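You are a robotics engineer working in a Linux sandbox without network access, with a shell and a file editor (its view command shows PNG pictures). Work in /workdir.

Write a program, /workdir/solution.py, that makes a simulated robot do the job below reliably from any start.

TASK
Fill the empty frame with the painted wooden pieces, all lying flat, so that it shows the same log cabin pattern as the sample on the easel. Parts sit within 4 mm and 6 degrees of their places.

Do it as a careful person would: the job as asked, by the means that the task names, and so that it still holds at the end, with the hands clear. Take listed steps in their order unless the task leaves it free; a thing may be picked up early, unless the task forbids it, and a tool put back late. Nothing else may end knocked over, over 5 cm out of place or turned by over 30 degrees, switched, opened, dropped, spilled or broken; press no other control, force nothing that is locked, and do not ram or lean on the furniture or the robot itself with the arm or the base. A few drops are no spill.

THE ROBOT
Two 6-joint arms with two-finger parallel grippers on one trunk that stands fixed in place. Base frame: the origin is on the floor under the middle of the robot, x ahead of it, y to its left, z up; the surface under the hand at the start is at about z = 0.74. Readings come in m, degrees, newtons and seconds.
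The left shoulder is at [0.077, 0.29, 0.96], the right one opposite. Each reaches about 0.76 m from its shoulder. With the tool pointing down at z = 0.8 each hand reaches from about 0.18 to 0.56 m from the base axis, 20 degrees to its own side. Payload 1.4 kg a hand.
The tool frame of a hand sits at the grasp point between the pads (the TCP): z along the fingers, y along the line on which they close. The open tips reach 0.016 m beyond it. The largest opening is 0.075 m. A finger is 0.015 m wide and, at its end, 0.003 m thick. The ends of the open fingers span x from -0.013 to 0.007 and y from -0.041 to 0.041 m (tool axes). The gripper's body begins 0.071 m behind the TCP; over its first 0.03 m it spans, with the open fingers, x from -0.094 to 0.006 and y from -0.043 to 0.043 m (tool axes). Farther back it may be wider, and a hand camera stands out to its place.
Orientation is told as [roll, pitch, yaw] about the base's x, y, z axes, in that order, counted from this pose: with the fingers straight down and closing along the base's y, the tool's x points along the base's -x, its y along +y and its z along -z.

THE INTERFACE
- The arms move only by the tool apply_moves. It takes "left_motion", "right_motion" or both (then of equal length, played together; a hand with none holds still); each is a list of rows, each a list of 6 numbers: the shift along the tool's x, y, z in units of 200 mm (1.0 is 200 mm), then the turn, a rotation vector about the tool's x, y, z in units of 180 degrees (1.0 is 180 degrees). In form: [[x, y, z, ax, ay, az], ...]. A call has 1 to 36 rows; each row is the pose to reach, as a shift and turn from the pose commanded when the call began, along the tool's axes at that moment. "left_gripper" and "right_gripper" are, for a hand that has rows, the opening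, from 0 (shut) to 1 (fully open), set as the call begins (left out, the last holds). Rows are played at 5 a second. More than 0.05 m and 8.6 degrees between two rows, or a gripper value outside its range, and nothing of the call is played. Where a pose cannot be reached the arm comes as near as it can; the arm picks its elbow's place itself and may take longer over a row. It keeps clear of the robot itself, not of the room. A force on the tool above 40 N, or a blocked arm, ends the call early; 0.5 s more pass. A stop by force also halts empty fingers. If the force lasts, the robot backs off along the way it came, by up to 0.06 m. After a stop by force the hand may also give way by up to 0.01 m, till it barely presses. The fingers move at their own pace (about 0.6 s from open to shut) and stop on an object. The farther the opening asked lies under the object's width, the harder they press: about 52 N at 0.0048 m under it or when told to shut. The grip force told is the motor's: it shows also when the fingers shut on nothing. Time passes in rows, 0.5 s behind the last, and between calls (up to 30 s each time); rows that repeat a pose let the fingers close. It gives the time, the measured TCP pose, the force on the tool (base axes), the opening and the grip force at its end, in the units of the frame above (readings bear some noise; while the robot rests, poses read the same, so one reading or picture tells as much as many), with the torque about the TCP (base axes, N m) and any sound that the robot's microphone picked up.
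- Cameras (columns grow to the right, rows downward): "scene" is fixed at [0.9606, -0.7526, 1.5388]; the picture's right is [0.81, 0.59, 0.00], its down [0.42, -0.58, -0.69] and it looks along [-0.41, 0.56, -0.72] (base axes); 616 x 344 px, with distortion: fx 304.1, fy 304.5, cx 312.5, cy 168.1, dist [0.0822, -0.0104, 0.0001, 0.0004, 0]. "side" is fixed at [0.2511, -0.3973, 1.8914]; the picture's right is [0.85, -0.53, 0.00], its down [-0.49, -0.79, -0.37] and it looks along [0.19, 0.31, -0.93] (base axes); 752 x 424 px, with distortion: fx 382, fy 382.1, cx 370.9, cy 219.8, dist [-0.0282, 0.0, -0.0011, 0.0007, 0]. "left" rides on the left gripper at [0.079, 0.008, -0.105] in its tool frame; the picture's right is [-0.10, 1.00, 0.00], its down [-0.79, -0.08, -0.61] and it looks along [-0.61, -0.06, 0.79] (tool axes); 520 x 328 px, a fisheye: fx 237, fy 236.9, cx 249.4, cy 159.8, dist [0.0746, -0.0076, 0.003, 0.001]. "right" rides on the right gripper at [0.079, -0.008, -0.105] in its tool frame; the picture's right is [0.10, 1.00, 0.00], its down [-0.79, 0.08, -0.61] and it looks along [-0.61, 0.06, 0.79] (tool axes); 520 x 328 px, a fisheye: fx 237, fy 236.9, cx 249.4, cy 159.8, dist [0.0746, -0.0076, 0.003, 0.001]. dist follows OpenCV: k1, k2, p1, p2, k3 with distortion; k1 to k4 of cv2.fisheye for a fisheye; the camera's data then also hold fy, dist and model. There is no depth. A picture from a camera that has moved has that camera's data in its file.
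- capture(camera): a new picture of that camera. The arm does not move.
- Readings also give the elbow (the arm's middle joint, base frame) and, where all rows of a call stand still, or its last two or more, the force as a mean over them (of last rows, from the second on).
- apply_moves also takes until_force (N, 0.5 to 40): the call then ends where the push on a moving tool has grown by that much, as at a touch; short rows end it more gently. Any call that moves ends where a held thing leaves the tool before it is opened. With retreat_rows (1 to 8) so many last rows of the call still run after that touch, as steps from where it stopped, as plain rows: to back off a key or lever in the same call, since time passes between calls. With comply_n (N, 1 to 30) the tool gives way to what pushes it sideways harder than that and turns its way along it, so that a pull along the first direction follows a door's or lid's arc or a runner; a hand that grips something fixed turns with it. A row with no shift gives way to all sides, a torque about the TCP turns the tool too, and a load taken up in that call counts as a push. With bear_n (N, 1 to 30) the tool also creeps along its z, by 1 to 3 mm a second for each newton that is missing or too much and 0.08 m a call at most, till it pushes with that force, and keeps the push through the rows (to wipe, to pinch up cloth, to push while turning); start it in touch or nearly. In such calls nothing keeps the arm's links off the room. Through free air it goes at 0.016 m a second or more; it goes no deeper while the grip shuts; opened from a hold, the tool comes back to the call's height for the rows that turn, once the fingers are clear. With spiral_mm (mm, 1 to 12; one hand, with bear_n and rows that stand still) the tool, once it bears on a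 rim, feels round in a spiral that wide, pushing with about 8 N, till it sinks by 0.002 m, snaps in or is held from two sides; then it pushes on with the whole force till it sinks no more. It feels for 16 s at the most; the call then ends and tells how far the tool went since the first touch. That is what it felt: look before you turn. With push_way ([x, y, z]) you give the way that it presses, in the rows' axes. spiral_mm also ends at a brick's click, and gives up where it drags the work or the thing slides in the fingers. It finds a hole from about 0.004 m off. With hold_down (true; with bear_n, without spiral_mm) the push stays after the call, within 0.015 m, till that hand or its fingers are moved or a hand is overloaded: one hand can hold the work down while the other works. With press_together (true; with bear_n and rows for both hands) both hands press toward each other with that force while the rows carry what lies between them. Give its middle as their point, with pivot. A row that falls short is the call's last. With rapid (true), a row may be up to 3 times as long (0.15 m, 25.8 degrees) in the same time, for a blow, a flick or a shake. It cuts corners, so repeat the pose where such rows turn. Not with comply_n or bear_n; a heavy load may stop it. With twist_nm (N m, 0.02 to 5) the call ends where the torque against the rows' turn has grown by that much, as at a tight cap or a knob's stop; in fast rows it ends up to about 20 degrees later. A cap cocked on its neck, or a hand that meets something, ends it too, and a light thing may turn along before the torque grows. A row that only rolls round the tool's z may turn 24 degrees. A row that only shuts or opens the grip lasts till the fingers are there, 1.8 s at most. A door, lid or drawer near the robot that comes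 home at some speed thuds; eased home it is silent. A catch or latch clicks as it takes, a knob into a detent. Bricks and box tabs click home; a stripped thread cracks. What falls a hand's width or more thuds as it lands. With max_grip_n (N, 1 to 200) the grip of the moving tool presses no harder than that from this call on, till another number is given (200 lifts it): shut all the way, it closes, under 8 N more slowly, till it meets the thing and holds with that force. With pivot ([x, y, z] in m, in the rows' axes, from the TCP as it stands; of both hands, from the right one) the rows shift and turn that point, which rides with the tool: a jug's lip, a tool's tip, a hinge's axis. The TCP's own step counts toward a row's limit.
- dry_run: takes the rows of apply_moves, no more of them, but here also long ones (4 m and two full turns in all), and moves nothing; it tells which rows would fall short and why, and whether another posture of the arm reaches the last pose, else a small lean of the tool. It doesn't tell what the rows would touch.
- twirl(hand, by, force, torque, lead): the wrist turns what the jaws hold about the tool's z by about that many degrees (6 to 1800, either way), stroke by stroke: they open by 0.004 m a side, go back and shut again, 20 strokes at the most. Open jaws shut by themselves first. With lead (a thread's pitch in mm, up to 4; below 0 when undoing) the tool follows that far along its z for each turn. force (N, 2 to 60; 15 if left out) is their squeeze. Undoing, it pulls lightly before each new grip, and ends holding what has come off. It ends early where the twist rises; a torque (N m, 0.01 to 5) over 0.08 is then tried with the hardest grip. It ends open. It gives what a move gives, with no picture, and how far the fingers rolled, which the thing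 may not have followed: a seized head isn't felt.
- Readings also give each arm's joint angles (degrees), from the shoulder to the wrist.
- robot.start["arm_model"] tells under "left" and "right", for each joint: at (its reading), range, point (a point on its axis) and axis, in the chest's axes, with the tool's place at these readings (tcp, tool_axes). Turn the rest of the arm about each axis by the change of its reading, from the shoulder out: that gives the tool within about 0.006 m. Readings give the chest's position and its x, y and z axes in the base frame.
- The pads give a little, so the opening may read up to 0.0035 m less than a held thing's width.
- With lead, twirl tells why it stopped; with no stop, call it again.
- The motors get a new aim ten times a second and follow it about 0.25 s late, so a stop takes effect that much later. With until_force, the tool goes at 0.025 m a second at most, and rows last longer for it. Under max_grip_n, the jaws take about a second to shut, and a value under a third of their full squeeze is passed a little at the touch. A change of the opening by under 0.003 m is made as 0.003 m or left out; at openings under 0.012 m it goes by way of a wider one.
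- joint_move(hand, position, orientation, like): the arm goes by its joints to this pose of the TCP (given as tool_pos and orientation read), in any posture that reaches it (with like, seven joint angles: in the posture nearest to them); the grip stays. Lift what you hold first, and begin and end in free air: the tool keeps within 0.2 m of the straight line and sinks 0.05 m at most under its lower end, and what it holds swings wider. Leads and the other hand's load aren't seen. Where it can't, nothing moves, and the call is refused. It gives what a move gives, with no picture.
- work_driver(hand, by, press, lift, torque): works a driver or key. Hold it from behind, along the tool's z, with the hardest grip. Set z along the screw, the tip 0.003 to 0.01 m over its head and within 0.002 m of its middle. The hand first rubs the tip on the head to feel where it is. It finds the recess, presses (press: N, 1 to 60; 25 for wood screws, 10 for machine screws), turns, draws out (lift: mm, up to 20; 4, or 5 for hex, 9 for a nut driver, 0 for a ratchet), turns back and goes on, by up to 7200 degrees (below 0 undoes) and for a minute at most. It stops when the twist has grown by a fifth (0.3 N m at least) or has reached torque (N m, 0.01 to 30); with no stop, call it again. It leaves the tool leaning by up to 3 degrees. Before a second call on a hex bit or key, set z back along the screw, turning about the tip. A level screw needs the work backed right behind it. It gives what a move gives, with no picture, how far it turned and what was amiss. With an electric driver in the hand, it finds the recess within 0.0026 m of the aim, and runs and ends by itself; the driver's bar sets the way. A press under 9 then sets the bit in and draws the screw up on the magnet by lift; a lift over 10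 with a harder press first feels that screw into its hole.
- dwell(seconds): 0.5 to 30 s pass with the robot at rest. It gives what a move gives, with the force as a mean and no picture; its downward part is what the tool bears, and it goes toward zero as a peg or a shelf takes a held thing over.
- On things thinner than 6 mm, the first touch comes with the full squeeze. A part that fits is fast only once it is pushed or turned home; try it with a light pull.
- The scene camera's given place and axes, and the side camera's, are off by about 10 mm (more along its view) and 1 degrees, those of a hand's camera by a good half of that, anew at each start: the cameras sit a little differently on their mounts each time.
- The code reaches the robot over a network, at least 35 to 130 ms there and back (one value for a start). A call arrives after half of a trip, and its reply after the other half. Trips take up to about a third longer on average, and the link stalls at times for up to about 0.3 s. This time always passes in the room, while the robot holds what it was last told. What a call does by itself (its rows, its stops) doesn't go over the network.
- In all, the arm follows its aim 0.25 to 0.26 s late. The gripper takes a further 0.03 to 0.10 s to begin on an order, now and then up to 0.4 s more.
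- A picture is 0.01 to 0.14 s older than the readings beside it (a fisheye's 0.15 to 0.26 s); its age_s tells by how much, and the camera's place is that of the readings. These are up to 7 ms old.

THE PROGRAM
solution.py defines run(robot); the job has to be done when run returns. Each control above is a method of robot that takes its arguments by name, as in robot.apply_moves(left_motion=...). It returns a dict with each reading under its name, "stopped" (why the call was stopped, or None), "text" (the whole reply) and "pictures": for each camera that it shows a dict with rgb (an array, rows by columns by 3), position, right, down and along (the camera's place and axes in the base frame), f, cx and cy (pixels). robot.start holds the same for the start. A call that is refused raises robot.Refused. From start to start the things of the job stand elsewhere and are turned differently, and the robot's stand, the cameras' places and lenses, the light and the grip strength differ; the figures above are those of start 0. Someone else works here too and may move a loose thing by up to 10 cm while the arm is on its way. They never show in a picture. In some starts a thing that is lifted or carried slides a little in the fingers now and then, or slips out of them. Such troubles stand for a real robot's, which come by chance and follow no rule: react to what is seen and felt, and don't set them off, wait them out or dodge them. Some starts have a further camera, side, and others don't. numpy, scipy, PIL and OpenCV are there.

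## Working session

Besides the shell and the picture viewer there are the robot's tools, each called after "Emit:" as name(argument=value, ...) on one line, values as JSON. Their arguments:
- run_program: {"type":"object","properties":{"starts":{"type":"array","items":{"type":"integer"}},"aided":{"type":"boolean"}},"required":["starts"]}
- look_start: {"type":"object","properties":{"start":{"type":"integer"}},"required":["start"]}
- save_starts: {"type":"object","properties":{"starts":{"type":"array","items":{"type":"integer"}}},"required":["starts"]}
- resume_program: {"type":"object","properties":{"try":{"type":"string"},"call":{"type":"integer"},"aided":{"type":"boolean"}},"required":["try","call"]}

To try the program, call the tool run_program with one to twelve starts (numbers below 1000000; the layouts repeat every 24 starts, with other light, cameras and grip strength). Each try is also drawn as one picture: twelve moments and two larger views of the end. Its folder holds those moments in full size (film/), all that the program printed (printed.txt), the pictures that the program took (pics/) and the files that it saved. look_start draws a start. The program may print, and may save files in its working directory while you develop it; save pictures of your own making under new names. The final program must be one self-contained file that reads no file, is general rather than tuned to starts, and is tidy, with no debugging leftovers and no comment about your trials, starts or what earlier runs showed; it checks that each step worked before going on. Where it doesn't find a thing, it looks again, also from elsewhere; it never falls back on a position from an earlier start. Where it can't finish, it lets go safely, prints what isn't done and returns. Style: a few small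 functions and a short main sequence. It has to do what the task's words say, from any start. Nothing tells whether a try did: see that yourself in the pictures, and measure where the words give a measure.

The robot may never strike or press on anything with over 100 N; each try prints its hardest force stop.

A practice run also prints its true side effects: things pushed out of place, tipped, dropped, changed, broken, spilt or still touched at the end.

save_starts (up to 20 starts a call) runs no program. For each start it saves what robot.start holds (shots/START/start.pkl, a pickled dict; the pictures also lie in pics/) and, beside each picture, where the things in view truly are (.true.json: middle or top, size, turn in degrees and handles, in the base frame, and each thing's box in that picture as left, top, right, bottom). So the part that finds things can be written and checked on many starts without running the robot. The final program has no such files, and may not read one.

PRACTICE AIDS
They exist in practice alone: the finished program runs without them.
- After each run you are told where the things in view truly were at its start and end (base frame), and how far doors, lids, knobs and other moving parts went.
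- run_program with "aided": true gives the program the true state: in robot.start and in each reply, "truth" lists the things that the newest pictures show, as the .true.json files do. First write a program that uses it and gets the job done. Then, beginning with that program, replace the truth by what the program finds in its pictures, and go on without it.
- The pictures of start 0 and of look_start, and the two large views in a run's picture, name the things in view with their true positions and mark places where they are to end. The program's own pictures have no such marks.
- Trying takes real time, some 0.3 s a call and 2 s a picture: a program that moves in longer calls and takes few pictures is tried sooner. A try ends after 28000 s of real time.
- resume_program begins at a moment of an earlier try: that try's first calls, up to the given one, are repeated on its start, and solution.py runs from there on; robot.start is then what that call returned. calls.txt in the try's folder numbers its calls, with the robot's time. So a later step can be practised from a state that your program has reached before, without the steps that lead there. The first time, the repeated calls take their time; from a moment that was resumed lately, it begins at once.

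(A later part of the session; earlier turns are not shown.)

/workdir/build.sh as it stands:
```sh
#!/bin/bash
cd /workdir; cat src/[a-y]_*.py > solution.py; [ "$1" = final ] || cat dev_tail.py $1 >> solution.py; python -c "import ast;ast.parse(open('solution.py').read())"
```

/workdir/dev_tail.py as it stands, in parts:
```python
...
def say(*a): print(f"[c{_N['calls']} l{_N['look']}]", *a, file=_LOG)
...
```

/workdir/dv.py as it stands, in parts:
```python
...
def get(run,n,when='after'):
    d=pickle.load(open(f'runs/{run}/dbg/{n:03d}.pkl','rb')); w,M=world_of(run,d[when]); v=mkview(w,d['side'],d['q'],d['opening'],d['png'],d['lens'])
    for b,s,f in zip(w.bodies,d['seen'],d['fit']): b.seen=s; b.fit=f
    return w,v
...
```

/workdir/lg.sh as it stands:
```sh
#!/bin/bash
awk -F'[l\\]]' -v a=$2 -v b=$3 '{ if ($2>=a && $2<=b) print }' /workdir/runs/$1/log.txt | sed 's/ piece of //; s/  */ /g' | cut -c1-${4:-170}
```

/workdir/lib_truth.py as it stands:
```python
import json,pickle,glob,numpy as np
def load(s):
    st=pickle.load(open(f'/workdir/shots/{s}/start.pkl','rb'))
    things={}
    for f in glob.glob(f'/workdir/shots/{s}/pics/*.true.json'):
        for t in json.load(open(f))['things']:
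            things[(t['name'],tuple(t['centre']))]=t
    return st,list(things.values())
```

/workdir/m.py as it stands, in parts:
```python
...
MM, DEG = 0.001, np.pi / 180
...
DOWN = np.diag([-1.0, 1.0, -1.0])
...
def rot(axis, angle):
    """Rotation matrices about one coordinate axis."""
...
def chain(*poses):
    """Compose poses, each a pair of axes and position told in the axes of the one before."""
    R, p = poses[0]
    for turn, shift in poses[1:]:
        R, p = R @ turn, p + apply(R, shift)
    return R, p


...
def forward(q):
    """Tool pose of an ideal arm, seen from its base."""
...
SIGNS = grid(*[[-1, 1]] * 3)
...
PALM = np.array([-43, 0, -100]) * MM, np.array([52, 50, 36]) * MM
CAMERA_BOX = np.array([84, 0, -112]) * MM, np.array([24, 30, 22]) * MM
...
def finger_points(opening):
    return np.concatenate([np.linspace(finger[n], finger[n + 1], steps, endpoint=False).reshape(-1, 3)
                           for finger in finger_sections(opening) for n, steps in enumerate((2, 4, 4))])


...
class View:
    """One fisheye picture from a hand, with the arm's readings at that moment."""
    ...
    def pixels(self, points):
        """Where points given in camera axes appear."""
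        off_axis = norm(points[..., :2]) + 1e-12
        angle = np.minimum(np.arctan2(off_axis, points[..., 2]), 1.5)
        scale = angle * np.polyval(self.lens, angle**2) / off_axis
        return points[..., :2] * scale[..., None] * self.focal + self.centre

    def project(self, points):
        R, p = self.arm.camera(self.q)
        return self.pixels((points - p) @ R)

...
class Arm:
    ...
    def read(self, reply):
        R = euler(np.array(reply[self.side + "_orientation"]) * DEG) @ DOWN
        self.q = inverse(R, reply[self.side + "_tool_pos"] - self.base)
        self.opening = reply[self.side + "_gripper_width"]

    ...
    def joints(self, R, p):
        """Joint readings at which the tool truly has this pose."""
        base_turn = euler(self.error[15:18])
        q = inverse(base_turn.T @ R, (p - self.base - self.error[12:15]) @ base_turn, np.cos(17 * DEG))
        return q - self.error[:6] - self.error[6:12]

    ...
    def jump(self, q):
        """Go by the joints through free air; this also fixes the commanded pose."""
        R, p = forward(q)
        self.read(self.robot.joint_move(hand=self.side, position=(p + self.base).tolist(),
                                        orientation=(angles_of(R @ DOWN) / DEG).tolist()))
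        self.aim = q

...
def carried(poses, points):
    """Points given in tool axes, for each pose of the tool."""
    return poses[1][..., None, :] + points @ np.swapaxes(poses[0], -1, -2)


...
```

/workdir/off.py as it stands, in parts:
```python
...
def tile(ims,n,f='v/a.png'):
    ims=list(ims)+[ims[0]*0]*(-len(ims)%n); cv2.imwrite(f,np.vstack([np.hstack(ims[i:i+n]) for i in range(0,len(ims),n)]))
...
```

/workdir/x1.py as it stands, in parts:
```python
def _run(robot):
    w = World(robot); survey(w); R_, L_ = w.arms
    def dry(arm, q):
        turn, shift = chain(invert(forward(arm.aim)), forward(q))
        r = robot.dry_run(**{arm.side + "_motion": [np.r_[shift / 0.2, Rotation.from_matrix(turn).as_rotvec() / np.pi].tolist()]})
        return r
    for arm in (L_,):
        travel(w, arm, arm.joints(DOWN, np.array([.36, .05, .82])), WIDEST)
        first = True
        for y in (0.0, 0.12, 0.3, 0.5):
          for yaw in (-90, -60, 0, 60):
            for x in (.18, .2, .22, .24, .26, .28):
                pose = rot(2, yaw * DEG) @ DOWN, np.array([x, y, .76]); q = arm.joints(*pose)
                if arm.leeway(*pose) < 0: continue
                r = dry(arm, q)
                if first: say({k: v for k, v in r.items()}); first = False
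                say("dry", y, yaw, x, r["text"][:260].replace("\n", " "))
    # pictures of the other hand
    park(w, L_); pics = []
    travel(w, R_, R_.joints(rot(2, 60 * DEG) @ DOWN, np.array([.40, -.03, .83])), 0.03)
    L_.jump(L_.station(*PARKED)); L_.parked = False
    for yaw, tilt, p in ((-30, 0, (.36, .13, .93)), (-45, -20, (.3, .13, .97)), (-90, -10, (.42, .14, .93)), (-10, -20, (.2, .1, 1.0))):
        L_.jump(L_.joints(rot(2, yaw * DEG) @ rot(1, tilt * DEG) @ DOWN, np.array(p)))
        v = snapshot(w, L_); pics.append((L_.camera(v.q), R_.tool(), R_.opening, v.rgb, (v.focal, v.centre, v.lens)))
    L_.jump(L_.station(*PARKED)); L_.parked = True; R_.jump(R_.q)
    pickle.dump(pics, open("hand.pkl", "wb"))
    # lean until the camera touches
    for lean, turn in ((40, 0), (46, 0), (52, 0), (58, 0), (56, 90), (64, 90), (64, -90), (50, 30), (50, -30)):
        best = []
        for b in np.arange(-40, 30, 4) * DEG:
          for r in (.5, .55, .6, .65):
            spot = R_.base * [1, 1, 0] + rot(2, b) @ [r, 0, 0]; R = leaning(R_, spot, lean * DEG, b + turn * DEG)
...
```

Emit:
run_program(starts=[5])

```text
start 5: the program ran to its end; ended at 72 s after 129 calls; force stops 0; side effects: none; picture: runs/018_start5/film.png
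truly, at the start (base frame, m): empty frame middle [0.409, 0.043, 0.747], turned -176.0 degrees; red wooden square middle [0.613, 0.128, 0.749], turned -108.0 degrees; white wooden strip middle [0.379, -0.2, 0.749], turned -74.0 degrees; white wooden strip middle [0.64, 0.353, 0.749], turned 76.0 degrees; green wooden strip middle [0.562, 0.277, 0.749], turned -144.0 degrees; green wooden strip middle [0.734, 0.381, 0.749], turned 171.0 degrees; yellow wooden strip middle [0.401, 0.308, 0.749], turned 55.0 degrees; yellow wooden strip middle [0.466, -0.248, 0.749], turned 151.0 degrees; blue wooden strip middle [0.296, 0.489, 0.749], turned -170.0 degrees; blue wooden strip middle [0.418, -0.49, 0.749], turned -140.0 degrees; pink wooden strip middle [0.719, -0.267, 0.749], turned -123.0 degrees; pink wooden strip middle [0.43, -0.41, 0.749], turned 3.0 degrees; purple wooden strip middle [0.494, 0.307, 0.749], turned -84.0 degrees; purple wooden strip middle [0.547, -0.158, 0.749], turned -152.0 degrees; cream wooden strip middle [0.311, 0.3, 0.749], turned 92.0 degrees; cream wooden strip middle [0.626, 0.002, 0.749], turned 106.0 degrees
truly, at the end (base frame, m): empty frame middle [0.409, 0.043, 0.747], turned -176.0 degrees; red wooden square middle [0.613, 0.128, 0.749], turned -108.0 degrees; white wooden strip middle [0.379, -0.2, 0.749], turned -74.0 degrees; white wooden strip middle [0.64, 0.353, 0.749], turned 76.0 degrees; green wooden strip middle [0.562, 0.277, 0.749], turned -144.0 degrees; green wooden strip middle [0.734, 0.381, 0.749], turned 171.0 degrees; yellow wooden strip middle [0.401, 0.308, 0.749], turned 55.0 degrees; yellow wooden strip middle [0.466, -0.248, 0.749], turned 151.0 degrees; blue wooden strip middle [0.296, 0.489,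 0.749], turned -170.0 degrees; blue wooden strip middle [0.418, -0.49, 0.749], turned -140.0 degrees; pink wooden strip middle [0.719, -0.267, 0.749], turned -123.0 degrees; pink wooden strip middle [0.43, -0.41, 0.749], turned 3.0 degrees; purple wooden strip middle [0.494, 0.307, 0.749], turned -84.0 degrees; purple wooden strip middle [0.547, -0.158, 0.749], turned -152.0 degrees; cream wooden strip middle [0.311, 0.3, 0.749], turned 92.0 degrees; cream wooden strip middle [0.626, 0.002, 0.749], turned 106.0 degrees
^^^^^^^^^^^^^^^^^^^^^^^^^^^^^^^^^^^^^^^^^^^
                                    orientation=(angles_of(R @ DOWN) / DEG).tolist()))
                                    ^^^^^^^^^^^^^^^^^^^^^^^^^^^^^^^^^^^^^^^^^^^^^^^^^
  File "solution.py", line 1509, in g
    _N["calls"] += 1; r = f(**k); _N["t"] = r.get("time_s", _N.get("t"))
                          ~^^^^^
           ~~~~~~~~~~~~^^
Refused: it found no way there; nothing moved
```

```bash
cd /workdir && grep -v glide runs/018_start5/log.txt | sed 's/^\[[^]]*\] //' | head -3 | cut -c1-700;  grep "dry " runs/018_start5/log.txt | sed 's/^\[[^]]*\] //' | cut -c1-200 | awk 'NR%1==0' | sed 's/Nothing moved.//' | grep -v "All rows\|all rows\|every row" | head -50; grep -n "line" runs/018_start5/log.txt | head; ls runs/018_start5
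```

```text
map: missing []
{'stopped': None, 'text': "left hand would fall short: row 1 (row 1: the arm would meet the robot's body; short by 0.053 m and 24.0 degrees; no clear posture reaches the last pose from here)", 'left hand would fall short': "row 1 (row 1: the arm would meet the robot's body; short by 0.053 m and 24.0 degrees; no clear posture reaches the last pose from here)", 'pictures': {}}
dry 0.0 -90 0.18 left hand would fall short: row 1 (row 1: the arm would meet the robot's body; short by 0.053 m and 24.0 degrees; no clear posture reaches the last pose from here)
dry 0.0 -90 0.18 left hand would fall short: row 1 (row 1: the arm would meet the robot's body; short by 0.053 m and 24.0 degrees; no clear posture reaches the last pose from here)
dry 0.0 -90 0.2 left hand would fall short: row 1 (row 1: the arm would meet the robot's body; short by 0.033 m and 17.0 degrees; no clear posture reaches the last pose from here)
dry 0.0 -90 0.22 left hand would fall short: row 1 (row 1: the arm would meet the robot's body; short by 0.012 m and 7.0 degrees; no clear posture reaches the last pose from here; it does with the too
dry 0.0 -60 0.18 left hand would fall short: row 1 (row 1: the arm would meet the robot's body; short by 0.045 m and 14.0 degrees; no clear posture reaches the last pose from here)
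dry 0.0 -60 0.2 left hand would fall short: row 1 (row 1: the arm would meet the robot's body; short by 0.026 m and 9.0 degrees; no clear posture reaches the last pose from here)
dry 0.0 -60 0.22 left hand would fall short: row 1 (row 1: the arm would meet the robot's body; short by 0.007 m and 3.0 degrees; no clear posture reaches the last pose from here; it does with the too
dry 0.0 0 0.18 left hand would fall short: row 1 (row 1: the arm would meet the robot's body; short by 0.003 m and 0.0 degrees; no clear posture reaches the last pose from here; it does with the tool 
dry 0.0 60 0.22 left hand would fall short: row 1 (row 1: the arm would meet the robot's body; short by 0.007 m and 3.0 degrees; no clear posture reaches the last pose from here; it does with the tool
dry 0.12 -90 0.18 left hand would fall short: row 1 (row 1: the arm would meet the robot's body; short by 0.053 m and 23.0 degrees; no clear posture reaches the last pose from here)
dry 0.12 -90 0.2 left hand would fall short: row 1 (row 1: the arm would meet the robot's body; short by 0.033 m and 16.0 degrees; no clear posture reaches the last pose from here)
dry 0.12 -90 0.22 left hand would fall short: row 1 (row 1: the arm would meet the robot's body; short by 0.011 m and 6.0 degrees; no clear posture reaches the last pose from here; it does with the to
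dry 0.12 -60 0.18 left hand would fall short: row 1 (row 1: the arm would meet the robot's body; short by 0.044 m and 14.0 degrees; no clear posture reaches the last pose from here)
dry 0.12 -60 0.2 left hand would fall short: row 1 (row 1: the arm would meet the robot's body; short by 0.025 m and 9.0 degrees; no clear posture reaches the last pose from here; it does with the too
dry 0.12 -60 0.22 left hand would fall short: row 1 (row 1: the arm would meet the robot's body; short by 0.006 m and 2.0 degrees; no clear posture reaches the last pose from here; it does with the to
dry 0.12 60 0.2 left hand would fall short: row 1 (row 1: the arm would meet the robot's body; short by 0.024 m and 8.0 degrees; no clear posture reaches the last pose from here)
dry 0.12 60 0.22 left hand would fall short: row 1 (row 1: the arm would meet the robot's body; short by 0.005 m and 2.0 degrees; no clear posture reaches the last pose from here; it does with the too
dry 0.5 -60 0.18 left hand would fall short: row 1 (row 1: the arm would meet the robot's body; short by 0.101 m and 12.0 degrees; no clear posture reaches the last pose from here; it does with the to
dry 0.5 -60 0.2 left hand would fall short: row 1 (row 1: the arm would meet the robot's body; short by 0.057 m and 7.0 degrees; another posture of the arm reaches the last pose)
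78:  File "solution.py", line 1516, in run
81:  File "solution.py", line 1542, in _run
84:  File "solution.py", line 404, in jump
89:  File "solution.py", line 1509, in g
calls.txt
dbg
film
film.png
glides.pkl
log.txt
pics
printed.txt
solution.py
```

```bash
cd /workdir && cat > t8.py <<'E'
from dv import *
import json
ims=[]
box=np.array([0.03,0,.865]),np.array([.13,.42,.015])
def edges(c,h):
    P=[]
    for a in SIGNS:
        for b in SIGNS:
            if (a!=b).sum()==1: P+=list(np.linspace(c+a*h,c+b*h,60))
    return np.array(P)
for run,n in (('017_start5',86),('017_start5',88),('017_start5',85)):
    w,v=get(run,n); im=(255*(v.rgb[:,:,::-1]/255.)**.5).astype(np.uint8); im=cv2.resize(im,None,fx=1.5,fy=1.5)
    for u in v.project(edges(*box)): cv2.circle(im,tuple(int(x) for x in u*1.5),1,(0,255,0),-1)
    ims.append(im)
for s,c in ((5,'scene'),(0,'side'),(0,'scene')):
    p=load(s)[0]['pictures'][c]; im=(255*(np.array(p['rgb'])[:,:,::-1]/255.)**.5).astype(np.uint8)
    R=np.array([p['right'],p['down'],p['along']]); u=cv2.projectPoints((edges(*box)-p['position'])@R.T,np.zeros(3),np.zeros(3),np.array([[p['f'],0,p['cx']],[0,p['fy'],p['cy']],[0,0,1]]),np.array(p['dist']))[0][:,0]
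    k=780/im.shape[1]; im=cv2.resize(im,None,fx=k,fy=k)
    for x in u: cv2.circle(im,tuple(int(t) for t in x*k),1,(0,255,0),-1)
    ims.append(np.pad(im,((0,492-im.shape[0]),(0,0),(0,0))))
tile(ims,2)
E
python t8.py
```

```text
(no output)
```

View /workdir/v/a.png

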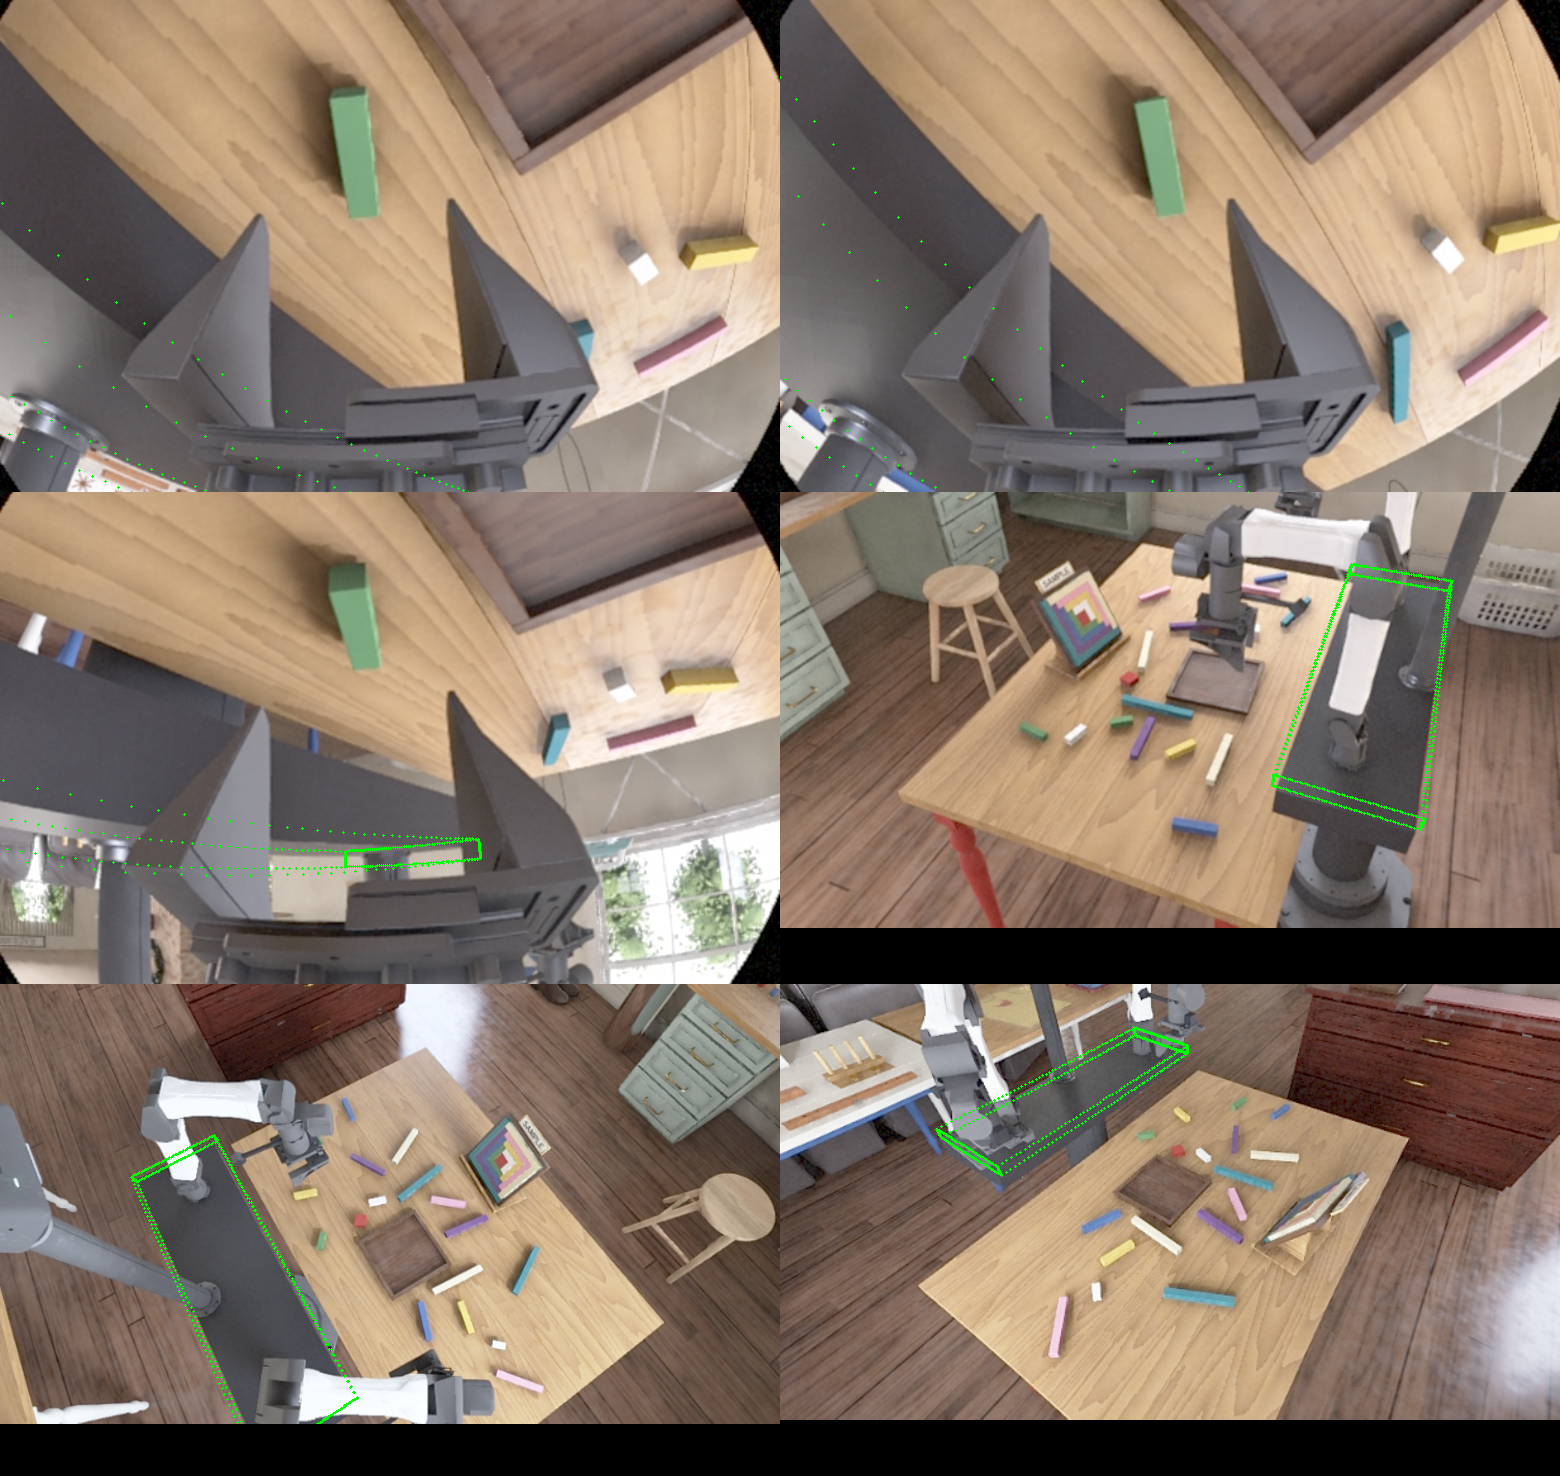

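```bash
cd /workdir && python - <<'E'
s=open('x1.py').read()
a=s.index("    for arm in (L_,):"); b=s.index("    # pictures of")
s=s[:a]+s[b:]
s=s.replace("np.array([.40, -.03, .83])","np.array([.42, -.06, .85])").replace("rot(2, 60 * DEG)","rot(2, 20 * DEG)")
s=s.replace("((-30, 0, (.36, .13, .93)), (-45, -20, (.3, .13, .97)), (-90, -10, (.42, .14, .93)), (-10, -20, (.2, .1, 1.0)))","((-90, -20, (.34, .12, .93)), (-70, -30, (.3, .12, .97)), (-90, -40, (.36, .10, .95)), (-100, -30, (.42, .12, .95)))")
s=s.replace("""        L_.jump(L_.joints(rot(2, yaw * DEG) @ rot(1, tilt * DEG) @ DOWN, np.array(p)))
""","""        try: L_.jump(L_.joints(rot(2, yaw * DEG) @ rot(1, tilt * DEG) @ DOWN, np.array(p)))
        except robot.Refused as e: say("refused", yaw, tilt, e); continue
""")
open('x1.py','w').write(s)
E
./build.sh x1.py
```

```text
(no output)
```

Emit:
run_program(starts=[5])

```text
start 5: the program ran to its end; ended at 204 s after 143 calls; force stops 0; side effects: none; picture: runs/019_start5/film.png
truly, at the start (base frame, m): empty frame middle [0.409, 0.043, 0.747], turned -176.0 degrees; red wooden square middle [0.613, 0.128, 0.749], turned -108.0 degrees; white wooden strip middle [0.379, -0.2, 0.749], turned -74.0 degrees; white wooden strip middle [0.64, 0.353, 0.749], turned 76.0 degrees; green wooden strip middle [0.562, 0.277, 0.749], turned -144.0 degrees; green wooden strip middle [0.734, 0.381, 0.749], turned 171.0 degrees; yellow wooden strip middle [0.401, 0.308, 0.749], turned 55.0 degrees; yellow wooden strip middle [0.466, -0.248, 0.749], turned 151.0 degrees; blue wooden strip middle [0.296, 0.489, 0.749], turned -170.0 degrees; blue wooden strip middle [0.418, -0.49, 0.749], turned -140.0 degrees; pink wooden strip middle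 [0.719, -0.267, 0.749], turned -123.0 degrees; pink wooden strip middle [0.43, -0.41, 0.749], turned 3.0 degrees; purple wooden strip middle [0.494, 0.307, 0.749], turned -84.0 degrees; purple wooden strip middle [0.547, -0.158, 0.749], turned -152.0 degrees; cream wooden strip middle [0.311, 0.3, 0.749], turned 92.0 degrees; cream wooden strip middle [0.626, 0.002, 0.749], turned 106.0 degrees
truly, at the end (base frame, m): empty frame middle [0.409, 0.043, 0.747], turned -176.0 degrees; red wooden square middle [0.613, 0.128, 0.749], turned -108.0 degrees; white wooden strip middle [0.379, -0.2, 0.749], turned -74.0 degrees; white wooden strip middle [0.64, 0.353, 0.749], turned 76.0 degrees; green wooden strip middle [0.562, 0.277, 0.749], turned -144.0 degrees; green wooden strip middle [0.734, 0.381, 0.749], turned 171.0 degrees; yellow wooden strip middle [0.401, 0.308, 0.749], turned 55.0 degrees; yellow wooden strip middle [0.466, -0.248, 0.749], turned 151.0 degrees; blue wooden strip middle [0.296, 0.489, 0.749], turned -170.0 degrees; blue wooden strip middle [0.418, -0.49, 0.749], turned -140.0 degrees; pink wooden strip middle [0.719, -0.267, 0.749], turned -123.0 degrees; pink wooden strip middle [0.43, -0.41, 0.749], turned 3.0 degrees; purple wooden strip middle [0.494, 0.307, 0.749], turned -84.0 degrees; purple wooden strip middle [0.547, -0.158, 0.749], turned -152.0 degrees; cream wooden strip middle [0.311, 0.3, 0.749], turned 92.0 degrees; cream wooden strip middle [0.626, 0.002, 0.749], turned 106.0 degrees
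```

```bash
cd /workdir && grep -v "glide\|shut" runs/019_start5/log.txt | cut -c1-200; cat > t8.py <<'E'
from dv import *
ims=[]
def edges(c,h):
    P=[]
    for a in SIGNS:
        for b in SIGNS:
            if (a!=b).sum()==1: P+=list(np.linspace(c+a*h,c+b*h,20))
    return np.array(P)
for cam,tool,op,rgb,lens in pickle.load(open('runs/019_start5/hand.pkl','rb')):
    v=View.__new__(View); v.focal,v.centre,v.lens=lens
    im=cv2.resize((255*(rgb[:,:,::-1]/255.)**.55).astype(np.uint8),None,fx=1.8,fy=1.8,interpolation=cv2.INTER_CUBIC)
    for pts,col in ((edges(*CAMERA_BOX),(0,255,0)),(edges(*PALM),(255,255,0)),(finger_points(op),(0,0,255)),(np.array([[.079,-.008,-.105]]),(255,0,255))):
        for u in v.pixels((carried(tool,pts)-cam[1])@cam[0]): cv2.circle(im,tuple(int(x) for x in u*1.8),1+2*(len(pts)==1),col,-1)
    ims.append(im)
tile(ims,2)
E
python t8.py
```

```text
[c48 l0] map: missing []
[c69 l0] lean 40 0 ['42:42.3', '32:29.8', '22:19.8', '14:16.3', '8:8.9', '2:1.9', '-3:0.0']
[c78 l0] lean 46 0 ['42:41.9', '32:29.2', '22:23.3', '14:13.1', '8:7.0', '2:0.4', '-3:0.0']
[c87 l0] lean 52 0 ['42:40.8', '32:30.5', '22:21.0', '14:11.9', '8:7.8', '2:-0.1', '-3:-1.8']
[c96 l0] lean 58 0 ['42:40.3', '32:31.3', '22:19.8', '14:13.0', '8:6.9', '2:2.7', '-3:2.1']
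[c105 l0] lean 56 90 ['42:44.2', '32:31.6', '22:21.2', '14:16.0', '8:8.2', '2:2.0', '-3:-3.0']
[c114 l0] lean 64 90 ['42:41.8', '32:32.3', '22:21.8', '14:13.3', '8:9.2', '2:2.4', '-3:-2.8']
[c123 l0] lean 64 -90 ['42:42.7', '32:31.7', '22:21.9', '14:13.5', '8:8.3', '2:1.2', '-3:-1.5']
[c132 l0] lean 50 30 ['42:45.3', '32:31.7', '22:26.1', '14:16.5', '8:11.1', '2:3.3', '-3:0.8']
[c141 l0] lean 50 -30 ['42:43.8', '32:33.0', '22:20.9', '14:17.5', '8:7.8', '2:3.6', '-3:-0.5']
[c143 l0] end t 204.1 cpu 8
```

View /workdir/v/a.png

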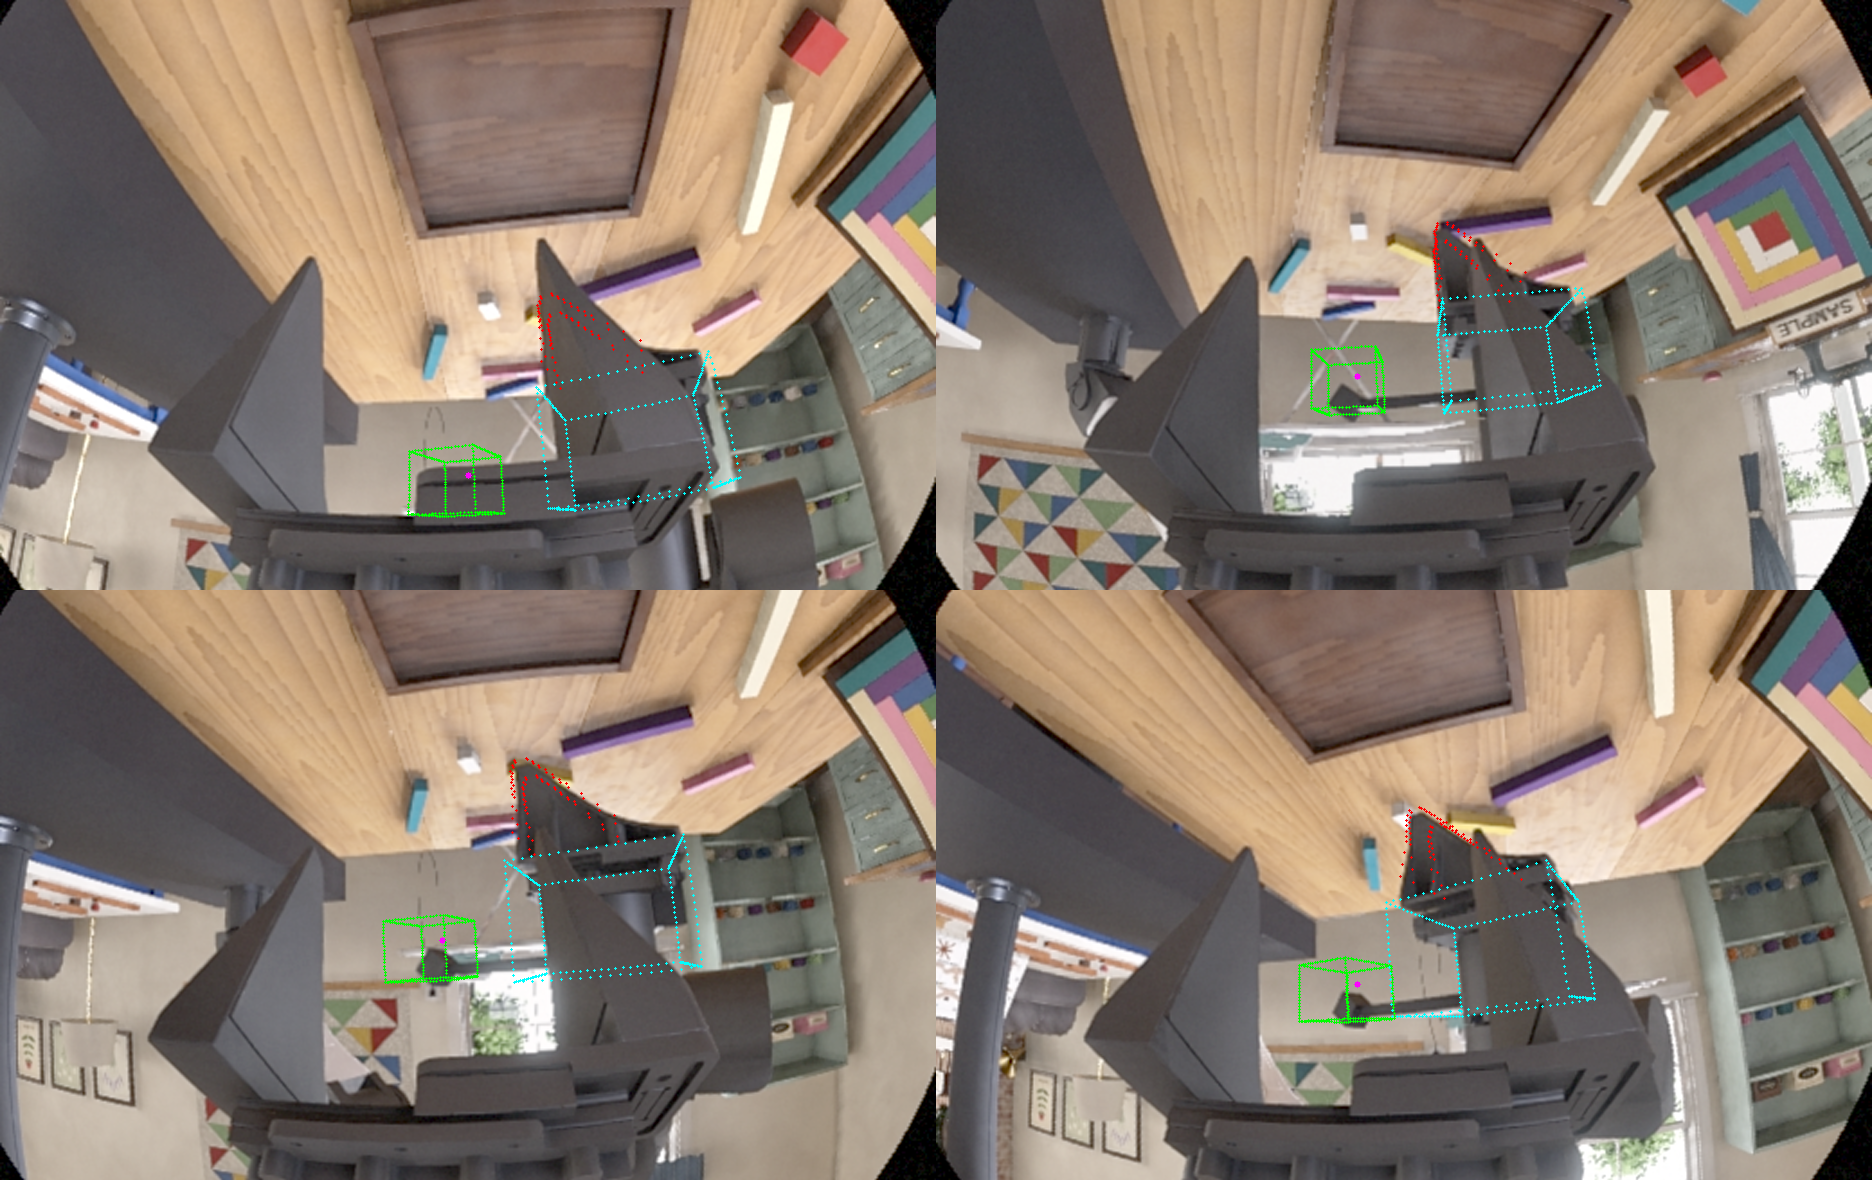

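```bash
cd /workdir && ./lg.sh 017_start4 3 6 150; ./lg.sh 017_start1 9 11 150; ./lg.sh 017_start3 4 6 150|head -8;  ./lg.sh 017_start3 10 12 150 | head -12; python dv.py 017_start4 4 5 6 7; cp v/a.png v/b.png;  python dv.py 017_start0 57 58 59 60 61 62 63 
```

```text
[c57 l3] look r 0.26s frame 1 0.78 [ 488. -148.2] 1.5 held 1 0.84 [ 29.3 0.1 -17. ] [ 0. 1.3 180. ]
[c57 l3] -> pick True
[c57 l3] seat right teal180 mm short 0
[c59 l4] look r 0.24s frame 1 0.86 [ 488. -148.2] 1.5 held 1 0.63 [ 29.1 0.1 -16.8] [ -0. 1.6 180. ]
[c60 l4] glide [ 2.5 1.1 -29.2] miss [ 2. 1.2 -1.1] [ 0.3 -0.4 0.2] dq [-0.0, 0.22, -0.28, -0.43, -0.09, -0.16] 
[c61 l5] look r 0.26s frame 1 0.75 [ 488. -148.2] 1.5 held 1 0.66 [ 28.8 0.1 -16.3] [ -0.1 1.5 180.1]
[c64 l5] glide [ -1.3 -1.4 -15.3] miss [-2. -0.9 -5.2] [-0.2 0.6 0.1] dq [0.01, 0.58, 0.19, -0.14, -0.06, -0.11] 
[c67 l5] glide [8.8 8. 5.2] miss [-3. -0.8 -8.7] [-0.5 0.9 0.1] dq [0.12, 1.16, -0.11, -0.02, 0.07, -0.01] 
[c68 l5] glide [2. 0.8 1.6] miss [0.2 0.8 0.2] [-0.2 0. -0.1] dq [0.1, 0.4, -0.83, 0.54, 0.13, 0.25] 
[c70 l5] glide [ 0. 0. 18.] miss [ 0.4 -0.2 0. ] [ 0.1 -0. -0.1] dq [-0.08, -0.01, 0.02, -0.06, -0.09, 0.02] 
[c71 l5] glide [ 0. 0. 30.] miss [ 0.9 -0.4 1.3] [ 0.1 -0.1 -0.1] dq [-0.11, 0.0, -0.32, 0.18, -0.04, -0.01] 
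[c72 l6] look r 0.16s frame 1 0.77 [ 489.3 -147.9] 1.2
[c72 l6] -> seat None gaps [ 0.3 -0.5 -2.9 0.4 -0.2 -8. ] roll -0.7 fit 0.76
[c72 l6] inspect teal180 mm
[c77 l9] look r 0.38s frame 1 0.58 [ 541.2 -156.9] 9.7 held 1 0.92 [ 36.8 0.7 -21.1] [ 0.2 -8.6 -180. ]
[c78 l9] glide [-12.1 -5.3 -34.1] miss [-2.1 -0.1 2.9] [-0.3 0.3 0. ] dq [0.11, -0.18, -0.29, 0.89, 0.08, 0.09] 
[c79 l10] look r 0.26s frame 1 0.80 [ 559.8 -154.3] 9.7 held 1 0.62 [ 35.3 0.7 -21.8] [ 0.1 -8.1 -180. ]
[c81 l10] glide [ 19.9 2.4 -18.8] miss [0.3 1.1 1.6] [ 0.1 -0.2 0.1] dq [0.09, -0.09, -0.2, 0.08, -0.02, 0.01] 
[c84 l10] glide [ 5.4 6.9 -1.5] miss [-5. -4.2 2.3] [-0. 0.3 -0.3] dq [-0.22, -0.09, -0.48, 0.85, -0.08, 0.1] 
[c85 l10] glide [ 4. 4.1 -10. ] miss [-0.2 -1. 4.6] [ 0.2 0.4 -0.3] dq [-0.21, 0.08, -1.18, 1.41, -0.32, 0.14] 
[c87 l10] glide [ 0. 0. 18.] miss [ 2.9 0.6 13.2] [ 0.4 -0.9 -0. ] dq [-0.08, -0.71, -1.64, 1.33, 0.05, -0.03] 
[c88 l10] glide [ 0. 0. 30.] miss [-1.2 -1.7 13.8] [ 0.5 -1. -0. ] dq [-0.13, -0.19, -3.1, 2.14, -0.04, -0.09] 
[c89 l11] look r 0.17s frame 1 0.84 [ 559.2 -155. ] 9.7
[c89 l11] -> seat None gaps [-0.8 0.6 -4.3 -0.7 1.4 -7.7] roll -5.0 fit 0.90
[c89 l11] inspect teal180 mm
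[c59 l4] look l 0.17s frame 1 0.93 [391.1 -36.1] -0.8 held 1 0.78 [ 28.6 0.2 -16.3] [ 0.1 1. -179.9]
[c60 l4] glide [ -0.4 -4.2 -26.3] miss [-0.7 0.4 -0.9] [0.2 0.2 0.2] dq [-0.01, 0.19, -0.07, 0.19, -0.02, -0.21] 
[c61 l5] look l 0.17s frame 1 0.88 [391.1 -36.1] -0.8 held 1 0.82 [ 28.7 0.2 -15.9] [ 0.1 1.3 -180. ]
[c63 l5] glide [ 0.4 -1. -15.5] miss [-0.4 -0.8 -0.9] [-0.2 0.2 -0.1] dq [-0.02, 0.14, -0.01, -0.13, 0.27, 0.05] 
[c64 l5] glide [7.5 7.7 0.8] miss [-0.3 0.1 -0.7] [ 0.1 -0.1 0. ] dq [-0.06, -0.08, 0.28, -0.28, -0.15, -0.1] 
[c65 l5] glide [-0.7 -0.1 -6.4] miss [-0.6 -1.4 -0.1] [-0.4 0.3 -0.1] dq [-0.02, 0.08, -0.05, -0.07, 0.51, 0.12] 
[c67 l5] glide [ 0. 0. 18.] miss [1.1 0.2 0.1] [-0.1 -0.1 0.1] dq [0.12, 0.03, -0.08, -0.08, 0.02, 0.01] 
[c68 l5] glide [ 0. 0. 30.] miss [ 1.1 -0.4 0.1] [-0. -0. 0.1] dq [0.05, 0.24, -0.46, 0.22, 0.0, -0.05] 
[c81 l10] look l 0.26s frame 1 0.66 [391.4 -36.5] -0.7 held 1 0.77 [ 44.5 0.1 -24.4] [ -0. -9.8 -180. ]
[c82 l10] glide [ -1.3 -1.7 -33.3] miss [-1.3 -0.3 -1.4] [ 0.1 -0. -0.1] dq [-0.14, -0.25, 0.82, -0.54, -0.07, -0.01] 
[c83 l11] look l 0.27s frame 1 0.57 [391.4 -36.4] -0.7 held 1 0.78 [ 43.9 0.3 -24.1] [ 0. -10. -180.]
[c86 l11] glide [ 0.7 -0.5 -12.4] miss [-0.5 2.5 -3.3] [0.2 0.3 0.1] dq [0.17, 0.06, 0.66, -0.36, -0.02, 0.12] 
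[c89 l11] glide [7.6 4.4 3.3] miss [-0.2 -0.2 -2.6] [-0.1 -0.2 0. ] dq [-0.03, -0.22, 1.03, -1.03, 0.02, -0.06] 
[c91 l11] glide [ 0. 0. 18.] miss [-0.6 0.4 -2.5] [ 0. 0.1 -0. ] dq [0.01, -0.0, 0.58, -0.49, 0.06, 0.02] 
[c92 l11] glide [ 0. 0. 30.] miss [0.9 0.1 0.6] [-0.2 -0.4 -0.1] dq [0.04, -0.52, 0.89, -0.77, -0.06, 0.18] 
[c93 l12] look l 0.28s frame 1 0.65 [391.4 -35.7] -0.7
[c93 l12] -> seat None gaps [15.9 0.4 -0. 15.5 0.4 0. ] roll 0.0 fit 0.68
[c93 l12] nudge cream144 mm
```

View /workdir/v/b.png

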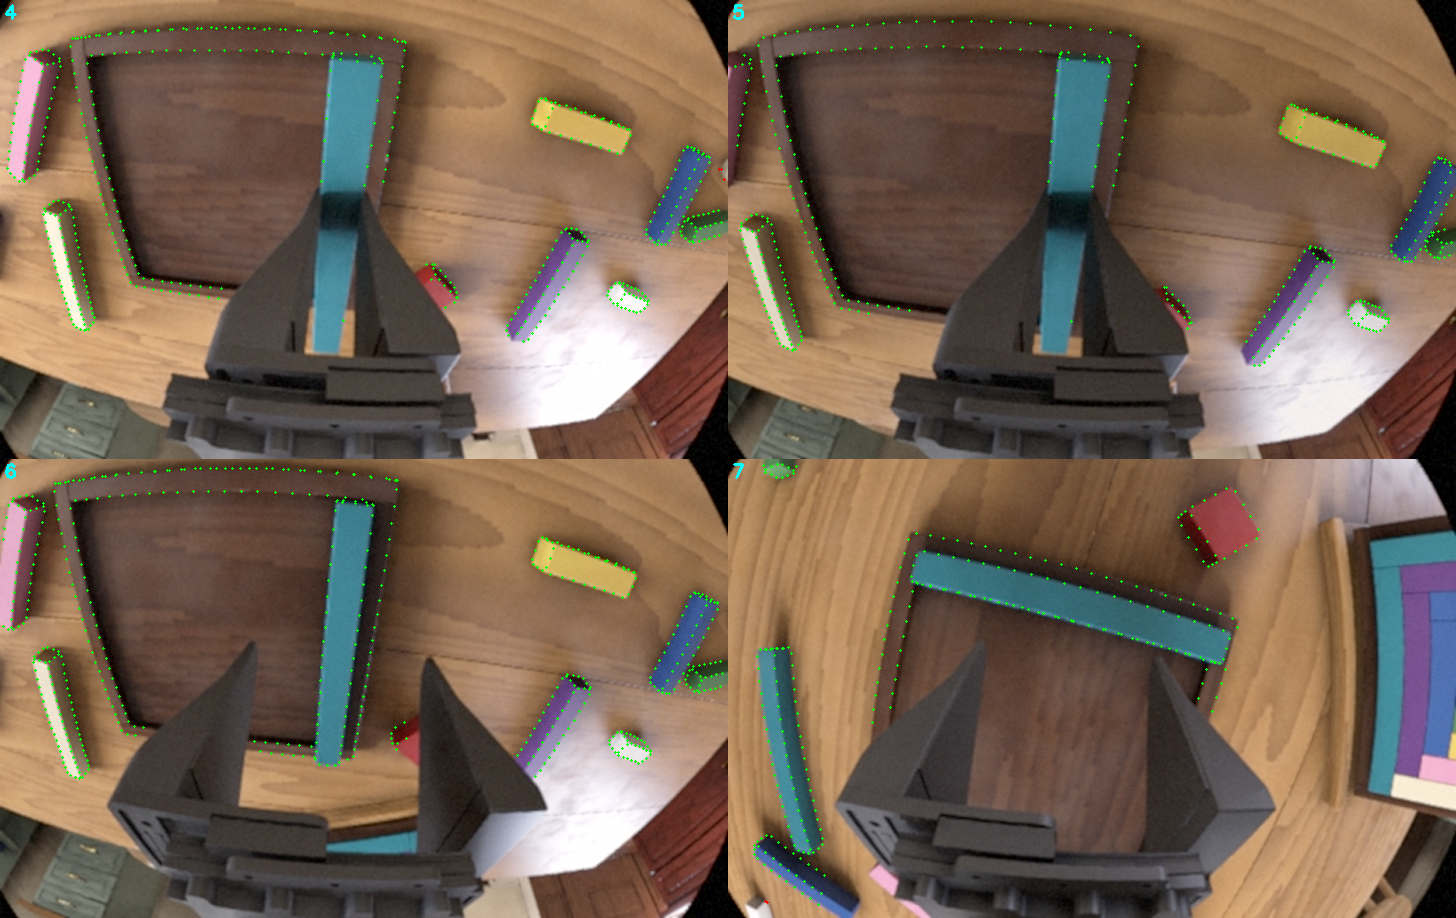

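```bash
cd /workdir && cat > g1.py <<'E'
from off import *
def loadg(run):
    f=open(f'runs/{run}/glides.pkl','rb'); out=[]
    while True:
        try: out.append(pickle.load(f))
        except EOFError: return out
if __name__=='__main__':
  np.set_printoptions(precision=2,suppress=True,linewidth=220)
  G=loadg('017_start4'); n=0
  for i,(side,q0,a0,aims,q1,t,op,ok) in enumerate(G):
    if t is not None and (i+1<len(G) and G[i+1][5] is t or i and G[i-1][5] is not None and (G[i-1][5][0]==t[0]).all() or i+1<len(G) and G[i+1][5] is not None and (G[i+1][5][0]==t[0]).all()):
        tg=t[0]; print(i,'need',(tg-q0)/DEG,'lead',(aims[-1]-tg)/DEG,'miss',(q1-tg)/DEG,'xyz',(forward(q1)[1]-forward(tg)[1])/MM,len(aims)); n+=1
        if n>22: break
E
python g1.py
```

```text
7 need [-0.01  0.45  2.65 -2.77  0.22  0.27] lead [-0.04  0.74  0.49 -0.27  0.45  0.49] miss [ 0.06  0.4   0.23 -0.17  0.03 -0.06] xyz [-1.64 -0.45 -4.09] 4
8 need [-0.06 -0.4  -0.23  0.17 -0.03  0.06] lead [-0.15 -1.   -0.56  0.25 -0.12  0.4 ] miss [ 0.09 -0.14 -0.36  0.06  0.03  0.11] xyz [1.36 1.45 2.41] 4
9 need [-0.09  0.14  0.36 -0.06 -0.03 -0.11] lead [-0.23  0.65  0.45 -0.13 -0.14 -0.37] miss [ 0.01  0.58  0.19 -0.14 -0.06 -0.11] xyz [-2.04 -0.85 -5.29] 4
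10 need [  0.36   4.72 -10.78   5.41   0.02   0.48] lead [ 0.3   0.74 -0.57  0.26  0.13  0.49] miss [ 0.07  0.5   0.19 -0.25  0.04  0.06] xyz [-1.45 -0.16 -4.88] 8
11 need [-0.07 -0.5  -0.19  0.25 -0.04 -0.06] lead [-0.18 -1.   -0.75  0.5  -0.16 -0.26] miss [-0.11  0.33 -1.6   0.65 -0.07 -0.08] xyz [3.15 0.74 3.62] 5
12 need [ 0.11 -0.33  1.6  -0.65  0.07  0.08] lead [ 0.24  0.59  0.85 -0.23  0.28  0.33] miss [ 0.12  1.16 -0.11 -0.02  0.07 -0.01] xyz [-3.15 -0.76 -8.88] 5
25 need [ -4.11  -4.89  13.75 -12.84 -11.27  -2.31] lead [-0.3  -1.    0.49 -0.35 -0.46 -0.48] miss [-0.12  0.25  0.12 -0.28 -0.17 -0.27] xyz [-0.03 -0.81 -2.47] 6
26 need [ 0.12 -0.25 -0.12  0.28  0.17  0.27] lead [ 0.24 -1.24 -0.44  0.26  0.46  0.49] miss [ 0.22 -0.09  0.04  0.06  0.4   0.11] xyz [-0.53  0.79  0.33] 4
33 need [ 0.12  1.58  1.25 -3.01 -0.04  0.22] lead [ 0.25  0.73  0.41 -0.28 -0.16  0.48] miss [ 0.07  0.09 -0.55  0.22 -0.05  0.29] xyz [1.02 1.56 1.52] 5
34 need [-0.07 -0.09  0.55 -0.22  0.05 -0.29] lead [-0.17 -0.76  0.96 -0.49  0.2  -0.43] miss [-0.17  0.02 -0.44  0.19 -0.06 -0.16] xyz [ 2.02 -0.34  1.62] 4
35 need [ 0.17 -0.02  0.44 -0.19  0.06  0.16] lead [ 0.27 -0.34  1.4  -0.66  0.25  0.46] miss [ 0.06  0.08  1.07 -0.62  0.06  0.05] xyz [-3.28 -1.54 -4.98] 4
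42 need [-0.21  1.52  1.66 -3.25 -0.3  -0.19] lead [-0.27  0.77  0.41 -0.25 -0.43 -0.42] miss [ 0.14  0.18 -0.69  0.58  0.08  0.12] xyz [0.26 1.24 1.49] 5
43 need [-0.14 -0.18  0.69 -0.58 -0.08 -0.12] lead [-0.39 -0.99  1.1  -0.82 -0.43 -0.51] miss [-0.04  0.03 -0.25  0.15  0.04  0.05] xyz [ 0.76 -0.06  0.79] 4
55 need [ 0.15  0.43  3.39 -4.62  0.7   0.05] lead [ 0.26  0.71  0.51 -0.37  0.45  0.2 ] miss [ 0.12  0.01 -0.53  0.59 -0.09  0.03] xyz [-0.25  1.43  2.15] 5
56 need [-0.12 -0.01  0.53 -0.59  0.09 -0.03] lead [-0.24 -0.2   1.04 -0.95  0.49 -0.11] miss [-0.13 -0.15  0.11 -0.16  0.02 -0.05] xyz [ 1.05 -0.87  0.85] 4
57 need [ 0.9   1.05 -1.82  1.01  0.14  0.81] lead [ 0.28  0.71 -0.51  0.26  0.41  0.48] miss [-0.17 -0.34 -0.07  0.44  0.39  0.  ] xyz [ 0.85 -2.58  2.93] 5
58 need [ 0.17  0.34  0.07 -0.44 -0.39 -0.  ] lead [ 0.45  1.05  0.33 -0.43 -0.46  0.01] miss [-0.12 -0.17 -0.32  0.62  0.34 -0.03] xyz [ 0.65 -1.98  2.63] 4
59 need [ 0.12  0.17  0.32 -0.62 -0.34  0.03] lead [ 0.51  1.19  0.65 -1.05 -0.8   0.16] miss [-0.08  0.16 -0.2   0.34  0.46 -0.08] xyz [ 0.15 -2.28 -0.77] 4
65 need [-0.22  1.52  1.66 -3.52 -0.29 -0.4 ] lead [-0.27  0.72  0.55 -0.45 -0.45 -0.48] miss [-0.12  0.31  0.77 -0.7  -0.09 -0.14] xyz [-1.77 -1.89 -5.7 ] 5
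66 need [ 0.12 -0.31 -0.77  0.7   0.09  0.14] lead [ 0.23 -1.04 -0.51  0.26  0.34  0.42] miss [ 0.2   0.16 -0.48  0.36  0.12 -0.  ] xyz [0.03 1.51 0.8 ] 4
67 need [ 0.59  0.82 -1.47  0.59 -0.12  0.79] lead [ 0.28  0.67 -0.51  0.26 -0.37  0.48] miss [ 0.1   0.05 -0.93  0.28 -0.06  0.14] xyz [2.69 2.86 3.32] 5
68 need [-0.1  -0.05  0.93 -0.28  0.06 -0.14] lead [-0.22 -0.54  0.49 -0.39  0.25 -0.43] miss [-0.22 -0.11 -0.67  0.08  0.11 -0.18] xyz [ 4.39 -0.04  3.62] 5
69 need [ 0.22  0.11  0.67 -0.08 -0.11  0.18] lead [ 0.28  0.52  1.16 -0.41 -0.37  0.45] miss [ 0.09 -0.13  0.25 -0.36  0.31  0.  ] xyz [0.59 0.16 0.12] 5
```

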